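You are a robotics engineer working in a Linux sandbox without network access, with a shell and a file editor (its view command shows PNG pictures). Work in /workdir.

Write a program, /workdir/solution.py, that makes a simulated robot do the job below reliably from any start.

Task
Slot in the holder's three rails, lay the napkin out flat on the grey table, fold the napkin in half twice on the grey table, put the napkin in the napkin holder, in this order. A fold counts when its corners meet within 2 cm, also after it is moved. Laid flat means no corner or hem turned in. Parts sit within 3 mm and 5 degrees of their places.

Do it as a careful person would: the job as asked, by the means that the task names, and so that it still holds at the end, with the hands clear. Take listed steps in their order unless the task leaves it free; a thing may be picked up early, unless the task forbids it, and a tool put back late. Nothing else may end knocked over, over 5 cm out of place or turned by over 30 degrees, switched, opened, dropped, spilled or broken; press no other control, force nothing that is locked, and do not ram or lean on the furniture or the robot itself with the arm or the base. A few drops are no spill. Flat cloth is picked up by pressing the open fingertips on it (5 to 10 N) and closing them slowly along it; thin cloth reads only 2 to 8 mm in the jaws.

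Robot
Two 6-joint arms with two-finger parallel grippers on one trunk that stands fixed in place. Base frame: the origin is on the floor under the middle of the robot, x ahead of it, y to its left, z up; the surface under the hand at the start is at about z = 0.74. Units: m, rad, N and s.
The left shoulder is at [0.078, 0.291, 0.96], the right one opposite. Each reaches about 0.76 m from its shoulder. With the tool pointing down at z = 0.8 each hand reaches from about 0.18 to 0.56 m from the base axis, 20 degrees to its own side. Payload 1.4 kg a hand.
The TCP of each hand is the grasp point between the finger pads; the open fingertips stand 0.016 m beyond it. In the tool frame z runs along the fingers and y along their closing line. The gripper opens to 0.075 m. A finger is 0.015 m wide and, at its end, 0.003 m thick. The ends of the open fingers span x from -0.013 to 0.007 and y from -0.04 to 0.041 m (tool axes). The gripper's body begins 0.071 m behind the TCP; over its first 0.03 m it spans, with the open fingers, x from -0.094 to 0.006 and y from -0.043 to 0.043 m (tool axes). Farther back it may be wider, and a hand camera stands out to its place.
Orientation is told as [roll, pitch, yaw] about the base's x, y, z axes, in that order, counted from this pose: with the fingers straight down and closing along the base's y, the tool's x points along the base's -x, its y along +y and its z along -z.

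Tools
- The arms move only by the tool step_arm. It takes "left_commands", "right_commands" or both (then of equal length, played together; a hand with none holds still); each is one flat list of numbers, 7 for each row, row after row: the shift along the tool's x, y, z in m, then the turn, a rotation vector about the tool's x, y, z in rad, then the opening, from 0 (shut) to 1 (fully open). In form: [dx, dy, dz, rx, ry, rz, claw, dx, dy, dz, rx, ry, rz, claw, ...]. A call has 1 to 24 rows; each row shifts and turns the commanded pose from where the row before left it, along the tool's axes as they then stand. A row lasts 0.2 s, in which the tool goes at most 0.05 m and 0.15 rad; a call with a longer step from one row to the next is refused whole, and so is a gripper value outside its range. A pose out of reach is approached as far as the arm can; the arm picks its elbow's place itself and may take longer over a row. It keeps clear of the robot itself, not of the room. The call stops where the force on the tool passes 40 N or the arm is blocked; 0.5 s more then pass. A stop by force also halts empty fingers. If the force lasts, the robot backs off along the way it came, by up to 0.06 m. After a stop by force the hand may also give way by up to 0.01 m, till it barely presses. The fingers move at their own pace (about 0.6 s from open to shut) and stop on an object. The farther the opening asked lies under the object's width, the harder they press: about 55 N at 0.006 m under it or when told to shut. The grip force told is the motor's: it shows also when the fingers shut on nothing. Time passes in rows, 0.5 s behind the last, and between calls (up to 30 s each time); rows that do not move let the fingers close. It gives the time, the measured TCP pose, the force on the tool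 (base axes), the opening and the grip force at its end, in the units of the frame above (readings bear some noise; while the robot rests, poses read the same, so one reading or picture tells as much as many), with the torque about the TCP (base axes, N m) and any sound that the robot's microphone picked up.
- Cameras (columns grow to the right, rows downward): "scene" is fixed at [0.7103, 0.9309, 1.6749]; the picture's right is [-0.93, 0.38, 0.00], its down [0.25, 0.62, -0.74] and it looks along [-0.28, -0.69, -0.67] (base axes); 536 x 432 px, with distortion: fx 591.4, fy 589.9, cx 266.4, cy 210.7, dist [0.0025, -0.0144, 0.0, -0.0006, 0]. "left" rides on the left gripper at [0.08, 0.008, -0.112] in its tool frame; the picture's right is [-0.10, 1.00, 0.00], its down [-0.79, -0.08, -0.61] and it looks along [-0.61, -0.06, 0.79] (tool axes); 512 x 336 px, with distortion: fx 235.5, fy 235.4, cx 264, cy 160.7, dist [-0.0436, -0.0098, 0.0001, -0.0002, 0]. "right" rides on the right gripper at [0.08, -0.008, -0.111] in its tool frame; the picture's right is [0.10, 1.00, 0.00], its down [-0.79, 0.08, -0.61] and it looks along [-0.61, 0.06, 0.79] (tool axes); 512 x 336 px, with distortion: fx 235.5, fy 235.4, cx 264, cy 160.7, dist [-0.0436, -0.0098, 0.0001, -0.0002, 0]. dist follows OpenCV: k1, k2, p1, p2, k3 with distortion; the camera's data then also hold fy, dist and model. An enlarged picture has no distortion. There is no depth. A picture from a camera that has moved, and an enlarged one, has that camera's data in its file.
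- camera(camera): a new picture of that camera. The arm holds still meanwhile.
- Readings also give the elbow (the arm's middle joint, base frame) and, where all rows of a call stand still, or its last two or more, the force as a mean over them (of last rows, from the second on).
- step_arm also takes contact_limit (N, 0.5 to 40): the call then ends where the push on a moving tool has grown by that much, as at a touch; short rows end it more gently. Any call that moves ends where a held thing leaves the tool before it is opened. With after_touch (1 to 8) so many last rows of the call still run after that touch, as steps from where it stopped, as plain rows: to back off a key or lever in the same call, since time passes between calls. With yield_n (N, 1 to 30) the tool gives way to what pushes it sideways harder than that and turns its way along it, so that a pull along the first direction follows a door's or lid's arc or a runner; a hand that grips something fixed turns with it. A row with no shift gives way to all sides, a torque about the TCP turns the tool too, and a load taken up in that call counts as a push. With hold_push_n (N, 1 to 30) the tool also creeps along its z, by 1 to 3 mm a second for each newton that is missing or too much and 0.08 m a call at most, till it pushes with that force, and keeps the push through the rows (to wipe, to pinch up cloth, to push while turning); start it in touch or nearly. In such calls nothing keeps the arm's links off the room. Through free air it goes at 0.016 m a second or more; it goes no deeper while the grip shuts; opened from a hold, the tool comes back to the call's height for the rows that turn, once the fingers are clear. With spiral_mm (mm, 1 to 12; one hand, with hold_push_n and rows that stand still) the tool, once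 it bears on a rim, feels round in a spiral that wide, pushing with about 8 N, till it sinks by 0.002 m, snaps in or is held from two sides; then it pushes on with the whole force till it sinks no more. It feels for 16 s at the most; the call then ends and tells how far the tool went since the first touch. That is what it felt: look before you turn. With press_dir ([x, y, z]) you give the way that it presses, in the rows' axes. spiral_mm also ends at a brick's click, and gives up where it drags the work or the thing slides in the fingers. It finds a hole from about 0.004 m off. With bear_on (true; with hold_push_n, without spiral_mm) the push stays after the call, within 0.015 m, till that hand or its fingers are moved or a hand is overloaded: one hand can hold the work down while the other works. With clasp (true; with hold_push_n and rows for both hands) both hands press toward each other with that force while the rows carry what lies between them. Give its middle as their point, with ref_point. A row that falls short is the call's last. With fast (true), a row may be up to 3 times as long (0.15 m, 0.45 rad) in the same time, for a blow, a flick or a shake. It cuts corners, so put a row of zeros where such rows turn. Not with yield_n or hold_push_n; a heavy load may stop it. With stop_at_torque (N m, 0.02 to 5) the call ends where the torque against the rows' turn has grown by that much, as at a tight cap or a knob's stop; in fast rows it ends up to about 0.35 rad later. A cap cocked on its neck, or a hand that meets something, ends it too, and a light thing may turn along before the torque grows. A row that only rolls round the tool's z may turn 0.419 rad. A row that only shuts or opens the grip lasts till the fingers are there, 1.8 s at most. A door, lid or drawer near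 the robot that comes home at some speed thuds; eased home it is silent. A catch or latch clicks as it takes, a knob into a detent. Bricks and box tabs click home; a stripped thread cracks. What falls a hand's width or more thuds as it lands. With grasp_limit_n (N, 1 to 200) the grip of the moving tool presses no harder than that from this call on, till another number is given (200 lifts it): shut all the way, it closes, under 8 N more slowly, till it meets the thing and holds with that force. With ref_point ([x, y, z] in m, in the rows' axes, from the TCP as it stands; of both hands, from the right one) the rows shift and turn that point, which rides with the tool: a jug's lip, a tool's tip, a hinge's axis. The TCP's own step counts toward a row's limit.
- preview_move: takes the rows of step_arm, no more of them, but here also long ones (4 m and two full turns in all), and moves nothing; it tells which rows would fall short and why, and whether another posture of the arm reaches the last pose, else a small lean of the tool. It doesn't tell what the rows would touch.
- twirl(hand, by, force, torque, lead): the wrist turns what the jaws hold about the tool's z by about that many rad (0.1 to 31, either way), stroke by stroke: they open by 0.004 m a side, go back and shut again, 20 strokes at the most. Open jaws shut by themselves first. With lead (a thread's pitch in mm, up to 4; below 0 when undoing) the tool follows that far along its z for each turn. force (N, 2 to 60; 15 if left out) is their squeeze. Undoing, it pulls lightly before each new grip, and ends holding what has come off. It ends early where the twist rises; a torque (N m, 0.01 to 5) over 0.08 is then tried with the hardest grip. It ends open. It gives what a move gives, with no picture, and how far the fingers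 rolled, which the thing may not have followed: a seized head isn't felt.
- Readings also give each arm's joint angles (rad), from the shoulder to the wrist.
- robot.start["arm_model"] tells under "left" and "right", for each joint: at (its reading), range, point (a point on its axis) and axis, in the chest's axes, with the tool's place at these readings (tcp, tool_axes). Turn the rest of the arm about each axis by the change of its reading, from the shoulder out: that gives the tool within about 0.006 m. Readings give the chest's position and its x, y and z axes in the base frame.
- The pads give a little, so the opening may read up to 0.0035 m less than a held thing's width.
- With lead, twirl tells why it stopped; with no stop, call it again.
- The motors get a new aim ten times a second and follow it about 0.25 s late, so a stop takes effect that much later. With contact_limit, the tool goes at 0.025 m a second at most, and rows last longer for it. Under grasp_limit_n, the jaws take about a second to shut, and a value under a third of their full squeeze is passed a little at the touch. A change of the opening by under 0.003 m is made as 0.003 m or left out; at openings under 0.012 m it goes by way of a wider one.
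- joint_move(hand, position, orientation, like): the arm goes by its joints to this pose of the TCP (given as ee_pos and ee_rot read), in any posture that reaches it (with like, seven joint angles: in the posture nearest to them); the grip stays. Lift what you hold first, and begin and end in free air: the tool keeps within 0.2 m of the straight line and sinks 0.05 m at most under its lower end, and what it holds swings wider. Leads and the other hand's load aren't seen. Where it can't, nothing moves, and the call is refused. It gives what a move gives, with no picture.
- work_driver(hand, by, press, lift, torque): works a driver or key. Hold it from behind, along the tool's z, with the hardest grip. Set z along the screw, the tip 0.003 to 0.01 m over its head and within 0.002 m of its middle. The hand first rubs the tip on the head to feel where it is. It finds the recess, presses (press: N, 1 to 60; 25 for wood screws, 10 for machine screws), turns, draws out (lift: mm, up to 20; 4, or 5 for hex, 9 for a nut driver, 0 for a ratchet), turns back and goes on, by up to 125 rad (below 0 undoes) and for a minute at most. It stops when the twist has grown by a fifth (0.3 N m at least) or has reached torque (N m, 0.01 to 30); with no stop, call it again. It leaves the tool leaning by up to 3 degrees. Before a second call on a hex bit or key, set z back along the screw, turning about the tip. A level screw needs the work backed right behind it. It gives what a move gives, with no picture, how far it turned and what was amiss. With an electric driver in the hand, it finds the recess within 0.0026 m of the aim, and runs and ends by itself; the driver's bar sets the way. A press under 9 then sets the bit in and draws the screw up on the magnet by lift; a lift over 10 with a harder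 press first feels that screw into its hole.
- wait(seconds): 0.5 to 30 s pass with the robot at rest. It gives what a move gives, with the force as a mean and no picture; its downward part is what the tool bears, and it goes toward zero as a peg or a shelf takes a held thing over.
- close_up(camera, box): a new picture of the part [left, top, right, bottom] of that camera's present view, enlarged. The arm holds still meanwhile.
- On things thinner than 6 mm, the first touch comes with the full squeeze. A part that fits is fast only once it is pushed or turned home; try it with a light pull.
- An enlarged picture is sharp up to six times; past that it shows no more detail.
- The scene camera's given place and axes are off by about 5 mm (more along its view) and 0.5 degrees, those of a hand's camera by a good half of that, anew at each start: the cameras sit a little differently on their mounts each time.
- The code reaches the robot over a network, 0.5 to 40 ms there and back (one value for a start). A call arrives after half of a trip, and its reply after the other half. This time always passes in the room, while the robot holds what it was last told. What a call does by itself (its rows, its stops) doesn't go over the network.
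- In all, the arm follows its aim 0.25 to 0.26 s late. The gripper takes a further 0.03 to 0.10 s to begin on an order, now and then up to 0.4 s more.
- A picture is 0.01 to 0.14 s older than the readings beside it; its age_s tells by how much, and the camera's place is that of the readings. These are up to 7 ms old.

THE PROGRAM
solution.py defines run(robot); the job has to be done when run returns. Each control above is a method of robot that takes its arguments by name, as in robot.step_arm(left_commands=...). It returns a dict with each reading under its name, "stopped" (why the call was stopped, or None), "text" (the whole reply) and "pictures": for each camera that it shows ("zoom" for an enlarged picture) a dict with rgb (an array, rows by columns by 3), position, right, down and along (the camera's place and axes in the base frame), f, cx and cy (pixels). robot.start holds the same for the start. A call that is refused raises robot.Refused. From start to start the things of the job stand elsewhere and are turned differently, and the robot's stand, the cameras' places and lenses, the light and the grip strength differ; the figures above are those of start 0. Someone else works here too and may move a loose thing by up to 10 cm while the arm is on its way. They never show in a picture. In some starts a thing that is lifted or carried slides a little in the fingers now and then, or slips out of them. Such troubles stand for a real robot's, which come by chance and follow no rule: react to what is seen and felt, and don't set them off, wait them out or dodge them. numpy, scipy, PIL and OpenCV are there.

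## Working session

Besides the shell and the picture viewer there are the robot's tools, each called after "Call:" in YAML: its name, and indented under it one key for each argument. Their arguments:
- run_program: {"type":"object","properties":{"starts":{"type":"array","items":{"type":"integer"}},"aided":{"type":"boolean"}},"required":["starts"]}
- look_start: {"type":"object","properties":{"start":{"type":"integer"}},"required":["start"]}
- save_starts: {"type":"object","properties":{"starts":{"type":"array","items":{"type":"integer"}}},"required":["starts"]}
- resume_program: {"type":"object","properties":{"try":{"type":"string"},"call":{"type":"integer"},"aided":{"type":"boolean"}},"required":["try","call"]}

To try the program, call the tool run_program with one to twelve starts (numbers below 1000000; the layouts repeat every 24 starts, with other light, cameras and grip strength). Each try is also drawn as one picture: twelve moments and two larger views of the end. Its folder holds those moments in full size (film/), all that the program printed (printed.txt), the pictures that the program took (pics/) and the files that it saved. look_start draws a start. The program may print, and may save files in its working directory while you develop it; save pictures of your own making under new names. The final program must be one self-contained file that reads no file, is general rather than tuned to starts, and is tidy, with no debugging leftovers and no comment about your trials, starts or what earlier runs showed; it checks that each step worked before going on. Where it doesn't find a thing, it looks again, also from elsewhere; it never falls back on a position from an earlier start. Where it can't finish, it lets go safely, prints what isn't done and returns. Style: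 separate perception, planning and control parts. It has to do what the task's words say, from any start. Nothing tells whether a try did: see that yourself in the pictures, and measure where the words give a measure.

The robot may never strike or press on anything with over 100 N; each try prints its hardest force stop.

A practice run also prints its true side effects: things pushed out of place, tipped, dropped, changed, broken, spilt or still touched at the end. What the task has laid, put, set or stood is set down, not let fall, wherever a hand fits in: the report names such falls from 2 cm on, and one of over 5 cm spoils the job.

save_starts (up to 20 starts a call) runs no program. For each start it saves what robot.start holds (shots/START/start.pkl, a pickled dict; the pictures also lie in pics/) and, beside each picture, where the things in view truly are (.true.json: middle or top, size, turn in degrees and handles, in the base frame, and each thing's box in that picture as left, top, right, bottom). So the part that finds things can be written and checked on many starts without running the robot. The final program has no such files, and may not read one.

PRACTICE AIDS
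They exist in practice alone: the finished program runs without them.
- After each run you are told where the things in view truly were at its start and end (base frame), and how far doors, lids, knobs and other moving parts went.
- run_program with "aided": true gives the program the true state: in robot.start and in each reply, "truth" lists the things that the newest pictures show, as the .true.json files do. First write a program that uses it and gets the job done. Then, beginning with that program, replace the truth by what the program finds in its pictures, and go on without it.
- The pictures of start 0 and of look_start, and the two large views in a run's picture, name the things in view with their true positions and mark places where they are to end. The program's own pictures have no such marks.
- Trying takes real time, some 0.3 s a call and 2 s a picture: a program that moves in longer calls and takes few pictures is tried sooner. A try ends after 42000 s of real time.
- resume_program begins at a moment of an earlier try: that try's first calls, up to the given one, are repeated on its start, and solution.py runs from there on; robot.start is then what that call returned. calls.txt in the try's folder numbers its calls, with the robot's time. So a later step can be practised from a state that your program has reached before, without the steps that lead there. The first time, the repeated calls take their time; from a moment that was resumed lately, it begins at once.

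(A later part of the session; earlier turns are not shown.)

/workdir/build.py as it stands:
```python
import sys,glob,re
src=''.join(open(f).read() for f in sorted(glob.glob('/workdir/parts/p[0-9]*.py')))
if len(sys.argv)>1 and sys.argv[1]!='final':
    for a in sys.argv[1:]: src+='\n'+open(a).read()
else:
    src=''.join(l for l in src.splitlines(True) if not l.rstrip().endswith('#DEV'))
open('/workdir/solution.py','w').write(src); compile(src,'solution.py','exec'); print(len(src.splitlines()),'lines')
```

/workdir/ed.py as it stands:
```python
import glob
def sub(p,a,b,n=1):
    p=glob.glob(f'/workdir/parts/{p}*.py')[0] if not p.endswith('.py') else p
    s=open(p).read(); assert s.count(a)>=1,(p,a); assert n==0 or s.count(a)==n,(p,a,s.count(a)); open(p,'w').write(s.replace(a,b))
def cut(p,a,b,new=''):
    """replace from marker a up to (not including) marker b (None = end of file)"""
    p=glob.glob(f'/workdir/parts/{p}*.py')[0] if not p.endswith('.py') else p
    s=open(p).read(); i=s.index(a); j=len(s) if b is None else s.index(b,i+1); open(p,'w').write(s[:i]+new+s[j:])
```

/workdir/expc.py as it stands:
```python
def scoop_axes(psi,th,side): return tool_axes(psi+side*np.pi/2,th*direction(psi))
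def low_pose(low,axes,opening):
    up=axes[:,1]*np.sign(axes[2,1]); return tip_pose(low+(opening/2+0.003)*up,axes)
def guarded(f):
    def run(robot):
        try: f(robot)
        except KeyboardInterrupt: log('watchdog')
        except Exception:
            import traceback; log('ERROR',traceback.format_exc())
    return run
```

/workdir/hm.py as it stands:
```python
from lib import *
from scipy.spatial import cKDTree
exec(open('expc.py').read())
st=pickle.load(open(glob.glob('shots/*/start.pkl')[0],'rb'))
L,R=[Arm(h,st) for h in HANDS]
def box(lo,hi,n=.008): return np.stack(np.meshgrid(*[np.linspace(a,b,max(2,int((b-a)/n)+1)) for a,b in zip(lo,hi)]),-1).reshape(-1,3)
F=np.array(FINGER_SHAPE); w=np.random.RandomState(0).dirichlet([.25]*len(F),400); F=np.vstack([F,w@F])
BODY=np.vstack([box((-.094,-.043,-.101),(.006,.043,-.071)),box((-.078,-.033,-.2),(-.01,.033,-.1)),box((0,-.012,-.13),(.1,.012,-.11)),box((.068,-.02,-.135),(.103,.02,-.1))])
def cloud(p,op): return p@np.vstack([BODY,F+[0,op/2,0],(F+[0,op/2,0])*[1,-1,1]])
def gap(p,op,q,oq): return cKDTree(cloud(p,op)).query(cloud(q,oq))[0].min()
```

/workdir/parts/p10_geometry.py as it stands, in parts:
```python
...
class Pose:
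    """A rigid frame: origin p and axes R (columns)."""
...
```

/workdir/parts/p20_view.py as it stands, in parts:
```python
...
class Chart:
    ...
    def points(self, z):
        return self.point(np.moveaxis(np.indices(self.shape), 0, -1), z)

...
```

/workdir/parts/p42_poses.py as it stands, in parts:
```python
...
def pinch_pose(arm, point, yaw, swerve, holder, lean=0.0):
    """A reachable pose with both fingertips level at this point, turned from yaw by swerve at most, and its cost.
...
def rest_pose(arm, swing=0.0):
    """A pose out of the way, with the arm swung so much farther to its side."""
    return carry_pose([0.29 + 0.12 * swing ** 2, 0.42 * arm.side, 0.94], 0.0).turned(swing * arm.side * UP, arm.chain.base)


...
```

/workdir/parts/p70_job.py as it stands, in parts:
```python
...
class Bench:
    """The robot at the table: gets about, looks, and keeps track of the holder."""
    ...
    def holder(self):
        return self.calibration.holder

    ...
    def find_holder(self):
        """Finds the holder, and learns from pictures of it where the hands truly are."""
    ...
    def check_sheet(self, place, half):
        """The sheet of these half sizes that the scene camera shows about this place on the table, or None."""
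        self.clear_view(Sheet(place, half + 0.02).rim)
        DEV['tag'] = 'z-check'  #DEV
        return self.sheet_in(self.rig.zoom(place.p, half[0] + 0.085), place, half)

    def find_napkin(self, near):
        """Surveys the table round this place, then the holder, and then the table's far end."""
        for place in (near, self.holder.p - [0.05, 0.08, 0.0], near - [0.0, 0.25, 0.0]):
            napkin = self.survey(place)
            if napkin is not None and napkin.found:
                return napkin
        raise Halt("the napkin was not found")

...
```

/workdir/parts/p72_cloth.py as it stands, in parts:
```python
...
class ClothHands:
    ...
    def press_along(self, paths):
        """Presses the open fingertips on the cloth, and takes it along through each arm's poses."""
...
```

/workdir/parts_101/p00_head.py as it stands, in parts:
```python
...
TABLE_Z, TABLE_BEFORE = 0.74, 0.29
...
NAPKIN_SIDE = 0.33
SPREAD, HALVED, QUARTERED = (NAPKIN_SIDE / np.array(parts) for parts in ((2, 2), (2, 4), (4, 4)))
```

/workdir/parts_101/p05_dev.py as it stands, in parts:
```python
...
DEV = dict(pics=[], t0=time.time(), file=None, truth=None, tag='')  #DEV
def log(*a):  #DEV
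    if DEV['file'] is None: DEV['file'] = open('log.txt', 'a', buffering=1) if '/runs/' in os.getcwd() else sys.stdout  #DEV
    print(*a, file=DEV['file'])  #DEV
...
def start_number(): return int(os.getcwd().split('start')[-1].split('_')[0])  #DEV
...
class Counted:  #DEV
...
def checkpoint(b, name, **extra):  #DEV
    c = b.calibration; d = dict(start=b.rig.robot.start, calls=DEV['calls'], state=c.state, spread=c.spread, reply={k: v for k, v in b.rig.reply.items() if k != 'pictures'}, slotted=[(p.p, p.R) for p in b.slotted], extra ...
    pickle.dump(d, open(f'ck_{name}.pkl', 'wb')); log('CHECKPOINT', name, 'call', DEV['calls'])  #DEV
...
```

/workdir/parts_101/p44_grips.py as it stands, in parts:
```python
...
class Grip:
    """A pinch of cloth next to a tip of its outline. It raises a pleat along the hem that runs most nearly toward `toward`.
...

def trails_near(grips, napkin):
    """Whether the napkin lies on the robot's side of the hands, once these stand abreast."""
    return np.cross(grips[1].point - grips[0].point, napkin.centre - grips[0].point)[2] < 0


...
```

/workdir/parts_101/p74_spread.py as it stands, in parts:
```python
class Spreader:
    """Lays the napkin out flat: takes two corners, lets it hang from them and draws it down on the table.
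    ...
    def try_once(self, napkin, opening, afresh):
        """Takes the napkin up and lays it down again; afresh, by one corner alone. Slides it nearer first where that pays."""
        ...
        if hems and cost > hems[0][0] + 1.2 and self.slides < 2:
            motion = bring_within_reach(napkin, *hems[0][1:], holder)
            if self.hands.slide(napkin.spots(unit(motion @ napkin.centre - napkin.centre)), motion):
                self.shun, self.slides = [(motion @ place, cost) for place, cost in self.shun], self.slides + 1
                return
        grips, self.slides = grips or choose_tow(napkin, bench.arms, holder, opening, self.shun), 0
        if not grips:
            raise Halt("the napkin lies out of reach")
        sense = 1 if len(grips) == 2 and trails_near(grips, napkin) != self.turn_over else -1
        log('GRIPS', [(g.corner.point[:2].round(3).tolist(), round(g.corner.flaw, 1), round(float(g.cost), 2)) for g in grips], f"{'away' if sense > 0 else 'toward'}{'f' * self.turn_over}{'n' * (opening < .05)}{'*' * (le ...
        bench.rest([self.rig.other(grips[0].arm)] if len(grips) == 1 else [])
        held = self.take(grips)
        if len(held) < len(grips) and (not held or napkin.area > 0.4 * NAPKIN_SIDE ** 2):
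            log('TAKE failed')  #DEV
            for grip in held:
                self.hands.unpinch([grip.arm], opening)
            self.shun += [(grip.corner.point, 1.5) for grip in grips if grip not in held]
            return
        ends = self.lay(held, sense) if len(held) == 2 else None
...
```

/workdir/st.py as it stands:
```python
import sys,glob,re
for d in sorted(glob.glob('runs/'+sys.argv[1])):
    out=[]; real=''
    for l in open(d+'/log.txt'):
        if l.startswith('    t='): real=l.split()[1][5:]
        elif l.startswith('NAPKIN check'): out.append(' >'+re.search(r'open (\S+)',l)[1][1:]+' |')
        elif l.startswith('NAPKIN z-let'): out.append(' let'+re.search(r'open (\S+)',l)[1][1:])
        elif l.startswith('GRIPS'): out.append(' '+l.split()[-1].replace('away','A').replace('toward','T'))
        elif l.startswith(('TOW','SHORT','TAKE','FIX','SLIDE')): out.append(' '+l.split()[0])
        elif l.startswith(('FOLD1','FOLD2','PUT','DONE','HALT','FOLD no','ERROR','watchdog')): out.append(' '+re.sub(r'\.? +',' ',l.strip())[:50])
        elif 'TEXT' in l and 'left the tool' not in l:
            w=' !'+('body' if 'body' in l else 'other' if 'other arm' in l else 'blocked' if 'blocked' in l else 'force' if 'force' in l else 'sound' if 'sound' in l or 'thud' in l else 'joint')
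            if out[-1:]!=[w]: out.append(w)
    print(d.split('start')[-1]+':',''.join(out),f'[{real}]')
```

```bash
cd /workdir && cat > e1.py <<'E'
from ed import *
sub('p42','[0.29 + 0.12 * swing ** 2, 0.42 * arm.side, 0.94]','[0.29 + 0.1 * swing ** 2, 0.42 * arm.side, 0.94 - 0.025 * swing]')
sub('p44','''def trails_near(''','''def plan_comb(arms, napkin, holder):
    """Both arms' poses that slide the napkin's near hem over the table's edge, and back. None if they can't."""
    edge, (near, far) = holder.p[0] - TABLE_BEFORE, np.percentile(napkin.points[:, 0], (2, 98))
    tuck = np.clip(NAPKIN_SIDE - (far - near), 0.04, 0.06)
    turn, push = max(edge + 0.015, 0.19), near - edge + tuck + 0.05
    xs = turn + np.array([push, push / 2, 0.0, 0.001, push / 2, push + tuck / 2])
    paths = {arm: [pinch_pose(arm, [x, napkin.centre[1] + 0.1 * arm.side, TABLE_Z], 0.0, 0.0, holder)[0] for x in xs] for arm in arms}
    log('COMB', (xs * 1000).round(), round(near, 3), round(far, 3), [None in poses for poses in paths.values()])  #DEV
    return None if any(None in poses for poses in paths.values()) else paths


def trails_near(''')
sub('p74','''        sense = 1 if len(grips) == 2 and trails_near(grips, napkin) != self.turn_over else -1
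''','''        sense = 1 if len(grips) == 2 and trails_near(grips, napkin) != self.turn_over else -1
        if 'toward' in DEV and len(grips) == 2: sense, self.turn_over = -1, bool(trails_near(grips, napkin))  #DEV
''')
E
python e1.py && python t77.py | tail -12; cat > exp_comb.py <<'E'
@guarded
def run(robot):
    DEV['limit']=520; DEV['truth']=robot.start.get('truth'); b=Bench(Counted(robot)); k=start_number(); DEV['toward']=1
    b.find_holder(); s=Spreader(b); combed=True
    for i in range(12):
        log('FLAT',b.check_sheet(Pose(s.middle),SPREAD) is not None); DEV['tag']=f'survey{i}'; n=b.find_napkin(s.middle); share=n.area/NAPKIN_SIDE**2
        checkpoint(b,f'round_{DEV["calls"]}')
        paths=plan_comb(b.arms,n,b.holder) if share>.62 and not combed else None
        if paths: s.hands.press_along(paths); combed=True
        else: s.try_once(n,Grip.WIDE,False); combed=False
E
python build.py expc.py exp_comb.py; python -c "print([(k,k%24) for k in (114,118,122,123,112,117,113,116)])"
```

```text
1012 [(0.0, [[0.25, 0.48], [0.29, -0.42]]), (0.0, [[0.29, 0.42], [0.29, -0.42]])]
1013 [(0.0, [[0.25, 0.48], [0.29, -0.42]]), (0.0, [[0.29, 0.42], [0.29, -0.42]])]
1015 [(0.0, [[0.25, 0.48], [0.29, -0.42]]), (0.0, [[0.29, 0.42], [0.29, -0.42]])]
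1018 [(0.0, [[0.29, 0.42], [0.25, -0.48]]), (0.0, [[0.29, 0.42], [0.29, -0.42]])]
1020 [(0.0, [[0.21, 0.55], [0.29, -0.42]]), (0.0, [[0.29, 0.42], [0.29, -0.42]])]
1021 [(0.0, [[0.29, 0.42], [0.08, -0.69]]), (0.0, [[0.29, 0.42], [0.16, -0.62]])]
1022 [(0.0, [[0.08, 0.69], [0.29, -0.42]]), (0.0, [[0.08, 0.69], [0.29, -0.42]])]
1027 [(0.21, [[0.08, 0.69], [0.29, -0.42]]), (0.0, [[0.08, 0.69], [0.29, -0.42]])]
1043 [(0.0, [[0.29, 0.42], [0.25, -0.48]]), (0.0, [[0.29, 0.42], [0.29, -0.42]])]
1045 [(0.0, [[0.25, 0.48], [0.29, -0.42]]), (0.0, [[0.29, 0.42], [0.29, -0.42]])]
1049 [(0.0, [[0.08, 0.69], [0.29, -0.42]]), (0.0, [[0.08, 0.69], [0.29, -0.42]])]
1056 [(0.0, [[0.29, 0.42], [0.25, -0.48]]), (0.0, [[0.29, 0.42], [0.29, -0.42]])]
2819 lines
[(114, 18), (118, 22), (122, 2), (123, 3), (112, 16), (117, 21), (113, 17), (116, 20)]
```

Call:
run_program:
  starts: [114,118,122,123,113,103]
  aided: true

```text
start 114: the program ran to its end; ended at 290 s after 215 calls; force stops 0; side effects: napkin is still touched; picture: runs/102_start114/film.png
truly, at the start (base frame, m): rhinestone rail middle [0.264, 0.147, 0.752], turned 85.0 degrees; rhinestone rail middle [0.327, 0.24, 0.752], turned 79.0 degrees; rhinestone rail middle [0.381, 0.214, 0.752], turned -87.0 degrees; napkin middle [0.458, -0.144, 0.755], its own corners [[0.508, -0.11, 0.741], [0.546, -0.179, 0.751], [0.445, -0.303, 0.741], [0.383, -0.041, 0.741]], 37% lying open; grey table top [0.595, -0.07, 0.74], turned -90.0 degrees; napkin holder top [0.54, 0.205, 0.748], turned -90.0 degrees; napkin holder middle [0.54, 0.205, 0.766], turned -90.0 degrees; little drawer middle [0.344, 0.455, 0.755], turned -90.0 degrees; little drawer middle [0.499, 0.415, 0.755], turned -90.0 degrees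; little drawer middle [0.344, 0.58, 0.755], turned -90.0 degrees; chest top middle [0.505, 0.558, 0.755], turned -90.0 degrees
truly, at the end (base frame, m): rhinestone rail middle [0.264, 0.147, 0.752], turned 85.0 degrees; rhinestone rail middle [0.327, 0.24, 0.752], turned 79.0 degrees; rhinestone rail middle [0.381, 0.214, 0.752], turned -87.0 degrees; napkin middle [0.413, -0.142, 0.742], its own corners [[0.326, 0.04, 0.741], [0.336, -0.287, 0.742], [0.547, -0.331, 0.741], [0.587, 0.006, 0.741]], 83% lying open; grey table top [0.595, -0.07, 0.74], turned -90.0 degrees; napkin holder top [0.54, 0.205, 0.748], turned -90.0 degrees; napkin holder middle [0.54, 0.205, 0.766], turned -90.0 degrees; red tape gun middle [0.449, -0.576, 0.769], turned 10.0 degrees; little drawer middle [0.344, 0.455, 0.755], turned -90.0 degrees; little drawer middle [0.499, 0.415, 0.755], turned -90.0 degrees
truly, parts that move: brown carton left wall turns from 90 (shut) to 0 (open) degrees: 2 at the start, 2 to 2 on the way, 2 at the end; brown carton left bottom flap turns from 90 (shut) to 0 (open) degrees: 0 at the start, 0 to 0 on the way, 0 at the end; brown carton front bottom flap turns from 90 (shut) to 0 (open) degrees: 0 at the start, 0 to 0 on the way, 0 at the end

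start 118: the program ran to its end; ended at 258 s after 163 calls; force stops 0; side effects: napkin is still touched; picture: runs/102_start118/film.png
truly, at the start (base frame, m): rhinestone rail middle [0.232, 0.258, 0.752], turned -93.0 degrees; rhinestone rail middle [0.279, 0.201, 0.752], turned -90.0 degrees; rhinestone rail middle [0.326, 0.16, 0.752], turned 98.0 degrees; napkin middle [0.462, -0.172, 0.758], its own corners [[0.507, -0.142, 0.741], [0.479, -0.206, 0.78], [0.496, -0.281, 0.741], [0.364, -0.087, 0.742]], 31% lying open; grey table top [0.545, -0.07, 0.74], turned -90.0 degrees; napkin holder top [0.49, 0.205, 0.748], turned -90.0 degrees; napkin holder middle [0.49, 0.205, 0.766], turned -90.0 degrees; little drawer middle [0.449, 0.415, 0.755], turned -90.0 degrees; little drawer middle [0.294, 0.455, 0.755], turned -90.0 degrees; little drawer middle [0.294, 0.58, 0.755], turned -90.0 degrees; chest top middle [0.455, 0.558, 0.755], turned -90.0 degrees
truly, at the end (base frame, m): rhinestone rail middle [0.232, 0.258, 0.752], turned -93.0 degrees; rhinestone rail middle [0.279, 0.201, 0.752], turned -90.0 degrees; rhinestone rail middle [0.326, 0.16, 0.752], turned 98.0 degrees; napkin middle [0.297, -0.137, 0.754], its own corners [[0.406, -0.035, 0.741], [0.269, -0.1, 0.763], [0.331, -0.204, 0.755], [0.298, 0.02, 0.741]], 28% lying open; grey table top [0.545, -0.07, 0.74], turned -90.0 degrees; napkin holder top [0.49, 0.205, 0.748], turned -90.0 degrees; little drawer middle [0.294, 0.455, 0.755], turned -90.0 degrees; little drawer middle [0.294, 0.58, 0.755], turned -90.0 degrees; little drawer middle [0.449, 0.415, 0.755], turned -90.0 degrees; napkin holder middle [0.49, 0.205, 0.766], turned -90.0 degrees; chest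 top middle [0.455, 0.558, 0.755], turned -90.0 degrees; chest base middle [0.445, 0.73, 0.812], turned -90.0 degrees
truly, parts that move: brown carton left wall turns from 90 (shut) to 0 (open) degrees: 2 at the start, 2 to 2 on the way, 2 at the end; brown carton left top flap turns from 90 (shut) to 0 (open) degrees: 0 at the start, 0 to 0 on the way, 0 at the end; brown carton left bottom flap turns from 90 (shut) to 0 (open) degrees: 0 at the start, 0 to 0 on the way, 0 at the end; brown carton front bottom flap turns from 90 (shut) to 0 (open) degrees: 0 at the start, 0 to 0 on the way, 0 at the end

start 122: the program ran to its end; ended at 320 s after 230 calls; force stops 0; side effects: napkin is still touched; picture: runs/102_start122/film.png
truly, at the start (base frame, m): rhinestone rail middle [0.293, 0.263, 0.752], turned -86.0 degrees; rhinestone rail middle [0.34, 0.225, 0.752], turned -86.0 degrees; rhinestone rail middle [0.379, 0.228, 0.752], turned -91.0 degrees; napkin middle [0.462, -0.142, 0.756], its own corners [[0.494, -0.1, 0.741], [0.538, -0.131, 0.757], [0.489, -0.286, 0.741], [0.357, -0.078, 0.741]], 32% lying open; grey table top [0.595, -0.07, 0.74], turned -90.0 degrees; napkin holder top [0.54, 0.205, 0.748], turned -90.0 degrees; napkin holder middle [0.54, 0.205, 0.766], turned -90.0 degrees; little drawer middle [0.499, 0.415, 0.755], turned -90.0 degrees; little drawer middle [0.344, 0.455, 0.755], turned -90.0 degrees; little drawer middle [0.344, 0.58, 0.755], turned -90.0 degrees; chest top middle [0.505, 0.558, 0.755], turned -90.0 degrees
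truly, at the end (base frame, m): rhinestone rail middle [0.293, 0.263, 0.752], turned -86.0 degrees; rhinestone rail middle [0.34, 0.225, 0.752], turned -86.0 degrees; rhinestone rail middle [0.379, 0.228, 0.752], turned -91.0 degrees; napkin middle [0.397, -0.126, 0.744], its own corners [[0.259, 0.044, 0.741], [0.263, -0.292, 0.741], [0.476, -0.291, 0.74], [0.454, 0.04, 0.74]], 66% lying open; grey table top [0.595, -0.07, 0.74], turned -90.0 degrees; napkin holder top [0.54, 0.205, 0.748], turned -90.0 degrees; napkin holder middle [0.54, 0.205, 0.766], turned -90.0 degrees; little drawer middle [0.499, 0.415, 0.755], turned -90.0 degrees; little drawer middle [0.344, 0.455, 0.755], turned -90.0 degrees
truly, parts that move: brown carton left wall turns from 90 (shut) to 0 (open) degrees: 2 at the start, 2 to 2 on the way, 2 at the end; brown carton left bottom flap turns from 90 (shut) to 0 (open) degrees: 0 at the start, 0 to 0 on the way, 0 at the end; brown carton front bottom flap turns from 90 (shut) to 0 (open) degrees: 0 at the start, 0 to 0 on the way, 0 at the end; brown carton left top flap turns from 90 (shut) to 0 (open) degrees: 0 at the start, 0 to 0 on the way, 0 at the end

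start 123: the program ran to its end; ended at 328 s after 236 calls; force stops 0; side effects: none; picture: runs/102_start123/film.png
truly, at the start (base frame, m): rhinestone rail middle [0.255, 0.262, 0.752], turned -94.0 degrees; rhinestone rail middle [0.207, 0.322, 0.752], turned 90.0 degrees; rhinestone rail middle [0.297, 0.345, 0.752], turned 89.0 degrees; napkin middle [0.425, -0.049, 0.754], its own corners [[0.468, -0.017, 0.741], [0.518, -0.084, 0.741], [0.45, -0.183, 0.741], [0.315, 0.034, 0.741]], 36% lying open; grey table top [0.545, 0.03, 0.74], turned -90.0 degrees; napkin holder top [0.49, 0.305, 0.748], turned -90.0 degrees; napkin holder middle [0.49, 0.305, 0.766], turned -90.0 degrees; little drawer middle [0.294, 0.555, 0.755], turned -90.0 degrees; little drawer middle [0.449, 0.515, 0.755], turned -90.0 degrees
truly, at the end (base frame, m): rhinestone rail middle [0.255, 0.262, 0.752], turned -94.0 degrees; rhinestone rail middle [0.207, 0.322, 0.752], turned 90.0 degrees; rhinestone rail middle [0.297, 0.345, 0.752], turned 89.0 degrees; napkin middle [0.391, -0.122, 0.741], its own corners [[0.299, 0.041, 0.743], [0.32, -0.285, 0.742], [0.545, -0.29, 0.741], [0.549, 0.046, 0.741]], 84% lying open; grey table top [0.545, 0.03, 0.74], turned -90.0 degrees; napkin holder top [0.49, 0.305, 0.748], turned -90.0 degrees; red tape gun middle [0.399, -0.476, 0.769], turned 10.0 degrees; napkin holder middle [0.49, 0.305, 0.766], turned -90.0 degrees; brown carton left wall middle [0.395, -0.665, 0.748], turned to 2.0 degrees (shut 90.0, open 0.0)
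truly, parts that move: brown carton left bottom flap turns from 90 (shut) to 0 (open) degrees: 0 at the start, 0 to 0 on the way, 0 at the end; brown carton left wall turns from 90 (shut) to 0 (open) degrees: 2 at the start, 2 to 2 on the way, 2 at the end; brown carton front bottom flap turns from 90 (shut) to 0 (open) degrees: 0 at the start, 0 to 0 on the way, 0 at the end; brown carton left top flap turns from 90 (shut) to 0 (open) degrees: 0 at the start, 0 to 0 on the way, 0 at the end; brown carton front top flap turns from 90 (shut) to 0 (open) degrees: 0 at the start, 0 to 0 on the way, 0 at the end

start 113: the program ran to its end; ended at 330 s after 211 calls; force stops 0; side effects: napkin is still touched; picture: runs/102_start113/film.png
truly, at the start (base frame, m): rhinestone rail middle [0.241, 0.255, 0.752], turned -90.0 degrees; rhinestone rail middle [0.327, 0.306, 0.752], turned -88.0 degrees; rhinestone rail middle [0.209, 0.189, 0.752], turned -92.0 degrees; napkin middle [0.368, -0.181, 0.756], its own corners [[0.387, -0.126, 0.741], [0.464, -0.155, 0.742], [0.461, -0.286, 0.741], [0.244, -0.162, 0.741]], 35% lying open; grey table top [0.545, -0.02, 0.74], turned -90.0 degrees; napkin holder top [0.49, 0.255, 0.748], turned -90.0 degrees; napkin holder middle [0.49, 0.255, 0.766], turned -90.0 degrees; little drawer middle [0.449, 0.465, 0.755], turned -90.0 degrees; little drawer middle [0.294, 0.505, 0.755], turned -90.0 degrees
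truly, at the end (base frame, m): rhinestone rail middle [0.241, 0.255, 0.752], turned -90.0 degrees; rhinestone rail middle [0.327, 0.306, 0.752], turned -88.0 degrees; rhinestone rail middle [0.209, 0.189, 0.752], turned -92.0 degrees; napkin middle [0.243, -0.118, 0.705], its own corners [[0.183, 0.027, 0.574], [0.205, -0.296, 0.608], [0.388, -0.269, 0.741], [0.34, 0.043, 0.741]], 58% lying open; grey table top [0.545, -0.02, 0.74], turned -90.0 degrees; napkin holder top [0.49, 0.255, 0.748], turned -90.0 degrees; red tape gun middle [0.399, -0.526, 0.769], turned 10.0 degrees; napkin holder middle [0.49, 0.255, 0.766], turned -90.0 degrees
truly, parts that move: brown carton left bottom flap turns from 90 (shut) to 0 (open) degrees: 0 at the start, 0 to 0 on the way, 0 at the end; brown carton left wall turns from 90 (shut) to 0 (open) degrees: 2 at the start, 2 to 2 on the way, 2 at the end; brown carton front bottom flap turns from 90 (shut) to 0 (open) degrees: 0 at the start, 0 to 0 on the way, 0 at the end; brown carton left top flap turns from 90 (shut) to 0 (open) degrees: 0 at the start, 0 to 0 on the way, 0 at the end

start 103: the program ran to its end; ended at 316 s after 212 calls; force stops 0; side effects: napkin is still touched; picture: runs/102_start103/film.png
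truly, at the start (base frame, m): rhinestone rail middle [0.203, 0.166, 0.752], turned -91.0 degrees; rhinestone rail middle [0.236, 0.188, 0.752], turned -92.0 degrees; rhinestone rail middle [0.274, 0.16, 0.752], turned -93.0 degrees; napkin middle [0.356, -0.144, 0.757], its own corners [[0.411, -0.12, 0.741], [0.461, -0.184, 0.754], [0.333, -0.251, 0.746], [0.279, -0.039, 0.741]], 34% lying open; grey table top [0.495, -0.07, 0.74], turned -90.0 degrees; napkin holder top [0.44, 0.205, 0.748], turned -90.0 degrees; napkin holder middle [0.44, 0.205, 0.766], turned -90.0 degrees; little drawer middle [0.399, 0.415, 0.755], turned -90.0 degrees; little drawer middle [0.244, 0.455, 0.755], turned -90.0 degrees
truly, at the end (base frame, m): rhinestone rail middle [0.203, 0.166, 0.752], turned -91.0 degrees; rhinestone rail middle [0.236, 0.188, 0.752], turned -92.0 degrees; rhinestone rail middle [0.264, 0.163, 0.752], turned -99.0 degrees; napkin middle [0.174, -0.098, 0.692], its own corners [[0.266, 0.072, 0.756], [0.323, -0.235, 0.741], [0.106, -0.28, 0.597], [0.084, 0.033, 0.556]], 52% lying open; grey table top [0.495, -0.07, 0.74], turned -90.0 degrees; napkin holder top [0.44, 0.205, 0.748], turned -90.0 degrees; napkin holder middle [0.44, 0.205, 0.766], turned -90.0 degrees; red tape gun middle [0.349, -0.576, 0.769], turned 10.0 degrees
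truly, parts that move: brown carton left bottom flap turns from 90 (shut) to 0 (open) degrees: 0 at the start, 0 to 0 on the way, 0 at the end; brown carton left wall turns from 90 (shut) to 0 (open) degrees: 2 at the start, 2 to 2 on the way, 2 at the end; brown carton left top flap turns from 90 (shut) to 0 (open) degrees: 0 at the start, 0 to 0 on the way, 0 at the end; brown carton front bottom flap turns from 90 (shut) to 0 (open) degrees: 0 at the start, 0 to 0 on the way, 0 at the end
```

```bash
cd /workdir && sed -i "s/'FIX','SLIDE')/'FIX','SLIDE','COMB')/" st.py && python st.py '102_start*'; grep -c RESYNC runs/102*/log.txt; grep -h "SCENE\|COMB" runs/102*/log.txt
```

```text
103:  >.34 | T*:3c FIX >.85 | COMB !body >.98 | Tf*:01 >.81 | COMB !body >.91 | Tf*:d2 >.71 | COMB watchdog [509]
113:  >.35 | T*:32 !other FIX >.72 | COMB >.97 | T*:32 !joint FIX >.76 | COMB >.99 | Tf*:01 >.83 | COMB watchdog [516]
114:  >.37 | T*:32 FIX >.71 | COMB >.77 | Tf:01 >.68 | COMB >.87 | Tf*:32 >.9 | COMB >.98 | Tf*:01 watchdog [520]
118:  >.31 | Tf*:32 >.38 | Tf:-2 >.29 | Tf:0- >.28 | SLIDE >.29 | Tf*:3c >.27 | SLIDE watchdog [518]
122:  >.32 | T*:32 FIX >.89 | COMB >.84 | T*:32 FIX >.67 | COMB >.85 | Tf*:01 >.84 | COMB >.77 | Tf*:32 watchdog [516]
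123:  >.36 | T*:32 FIX >.83 | COMB !body >.88 | Tf:01 >.82 | COMB !body >.88 | Tf*:32 >.73 | COMB !body >.0 | Tf*:01 >.84 | COMB watchdog [520]
runs/102_start103/log.txt:8
runs/102_start113/log.txt:11
runs/102_start114/log.txt:4
runs/102_start118/log.txt:2
runs/102_start122/log.txt:9
runs/102_start123/log.txt:12
SCENE score 0.50 agree 200 [ 5. 13.  3. -2. -0. 18.]
COMB [402. 296. 190. 191. 296. 422.] 0.284 0.574 [False, False]
COMB [414. 302. 190. 191. 302. 440.] 0.284 0.562 [False, False]
COMB [415. 302. 190. 191. 302. 445.] 0.276 0.524 [False, False]
SCENE score 0.52 agree 134 [ 4.  9. -6.  2.  0. 19.]
COMB [379. 299. 218. 219. 299. 409.] 0.254 0.498 [False, False]
COMB [391. 305. 218. 219. 305. 421.] 0.266 0.514 [False, False]
COMB [409. 313. 218. 219. 313. 439.] 0.284 0.55 [False, False]
SCENE score 0.62 agree 268 [ 8. -2.  3. -3. -3. 17.]
COMB [373. 320. 268. 269. 320. 403.] 0.248 0.506 [False, False]
COMB [401. 334. 267. 268. 334. 431.] 0.276 0.512 [False, False]
COMB [381. 324. 267. 268. 324. 403.] 0.272 0.558 [False, False]
SCENE score 0.58 agree 260 [  5.   4.  -2. -12.  -1.  -3.]
SCENE score 0.55 agree 237 [-8.  2.  3. -9. -3.  5.]
COMB [347. 305. 264. 265. 305. 367.] 0.242 0.534 [False, False]
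COMB [439. 351. 264. 265. 351. 469.] 0.314 0.528 [False, False]
COMB [405. 334. 264. 265. 334. 435.] 0.28 0.544 [False, False]
SCENE score 0.52 agree 214 [-6. -5. -1. -1.  4.  9.]
COMB [361. 284. 208. 209. 284. 381.] 0.256 0.552 [False, False]
COMB [411. 309. 208. 209. 309. 441.] 0.286 0.554 [False, False]
COMB [393. 300. 207. 208. 300. 423.] 0.268 0.504 [False, False]
COMB [385. 296. 206. 207. 296. 414.] 0.262 0.534 [False, False]
```

```bash
cd /workdir && ls && wc -l parts/* && cat exp_comb.py && python st.py '102_start*'
```

```text
an1.py
an10.py
an11.py
an12.py
an13.py
an14.py
an15.py
an16.py
an2.py
an3.py
an4.py
an5.py
an6.py
an7.py
an8.py
an9.py
big.py
build.py
coll.pkl
crop.py
ds.pkl
ds.py
ds1.log
ds1.pkl
ds2.pkl
dv.py
e.py
e1.py
e2.py
e3.py
ed.py
err.pkl
err2.pkl
exp.py
exp_comb.py
exp_full.py
exp_turn.py
expc.py
fl.sh
fz.py
gr.py
grid.py
hm.py
lg.sh
lib.py
ly.py
lying.pkl
mock.py
mock2.py
parts
parts_039
parts_043
parts_049
parts_050
parts_061
parts_072
parts_076
parts_078
parts_082
parts_090
parts_094
parts_101
pics
pin.py
plan.py
pv.py
rt.py
runs
sheet.py
shots
solution.py
st.py
start0
sv.py
t1.py
t10.py
t11.py
t12.py
t13.py
t14.py
t15.py
t16.py
t17.py
t18.py
t19.py
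t2.py
t20.py
t21.py
t22.py
t23.py
t24.py
t25.py
t26.py
t27.py
t28.py
t29.py
t3.py
t30.py
t31.py
t32.py
t33.py
t4.py
t40.py
t41.py
t42.py
t43.py
t44.py
t45.py
t46.py
t47.py
t48.py
t49.py
t5.py
t51.py
t52.py
t53.py
t54.py
t6.py
t60.py
t61.py
t62.py
t63.py
t64.py
t65.py
t66.py
t67.py
t68.py
t69.py
t7.py
t70.py
t71.py
t72.py
t73.py
t74.py
t75.py
t76.py
t77.py
t8.py
t9.py
tl.sh
v.py
view
zc.py
    18 parts/base0.py
    93 parts/dev.py
    35 parts/p00_head.py
    66 parts/p05_dev.py
    95 parts/p10_geometry.py
   185 parts/p20_view.py
   103 parts/p22_holder.py
    93 parts/p24_calibration.py
   116 parts/p26_rails.py
   116 parts/p30_napkin.py
    66 parts/p32_sheet.py
    28 parts/p34_hems.py
   108 parts/p40_kin.py
   132 parts/p42_poses.py
   164 parts/p44_grips.py
   110 parts/p45_folds.py
    97 parts/p46_slots.py
   246 parts/p60_control.py
   162 parts/p70_job.py
   159 parts/p72_cloth.py
   174 parts/p74_spread.py
   233 parts/p76_rails.py
   271 parts/p78_fold.py
    38 parts/p90_run.py
  2908 total
@guarded
def run(robot):
    DEV['limit']=520; DEV['truth']=robot.start.get('truth'); b=Bench(Counted(robot)); k=start_number(); DEV['toward']=1
    b.find_holder(); s=Spreader(b); combed=True
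    for i in range(12):
        log('FLAT',b.check_sheet(Pose(s.middle),SPREAD) is not None); DEV['tag']=f'survey{i}'; n=b.find_napkin(s.middle); share=n.area/NAPKIN_SIDE**2
        checkpoint(b,f'round_{DEV["calls"]}')
        paths=plan_comb(b.arms,n,b.holder) if share>.62 and not combed else None
        if paths: s.hands.press_along(paths); combed=True
        else: s.try_once(n,Grip.WIDE,False); combed=False
103:  >.34 | T*:3c FIX >.85 | COMB !body >.98 | Tf*:01 >.81 | COMB !body >.91 | Tf*:d2 >.71 | COMB watchdog [509]
113:  >.35 | T*:32 !other FIX >.72 | COMB >.97 | T*:32 !joint FIX >.76 | COMB >.99 | Tf*:01 >.83 | COMB watchdog [516]
114:  >.37 | T*:32 FIX >.71 | COMB >.77 | Tf:01 >.68 | COMB >.87 | Tf*:32 >.9 | COMB >.98 | Tf*:01 watchdog [520]
118:  >.31 | Tf*:32 >.38 | Tf:-2 >.29 | Tf:0- >.28 | SLIDE >.29 | Tf*:3c >.27 | SLIDE watchdog [518]
122:  >.32 | T*:32 FIX >.89 | COMB >.84 | T*:32 FIX >.67 | COMB >.85 | Tf*:01 >.84 | COMB >.77 | Tf*:32 watchdog [516]
123:  >.36 | T*:32 FIX >.83 | COMB !body >.88 | Tf:01 >.82 | COMB !body >.88 | Tf*:32 >.73 | COMB !body >.0 | Tf*:01 >.84 | COMB watchdog [520]
```

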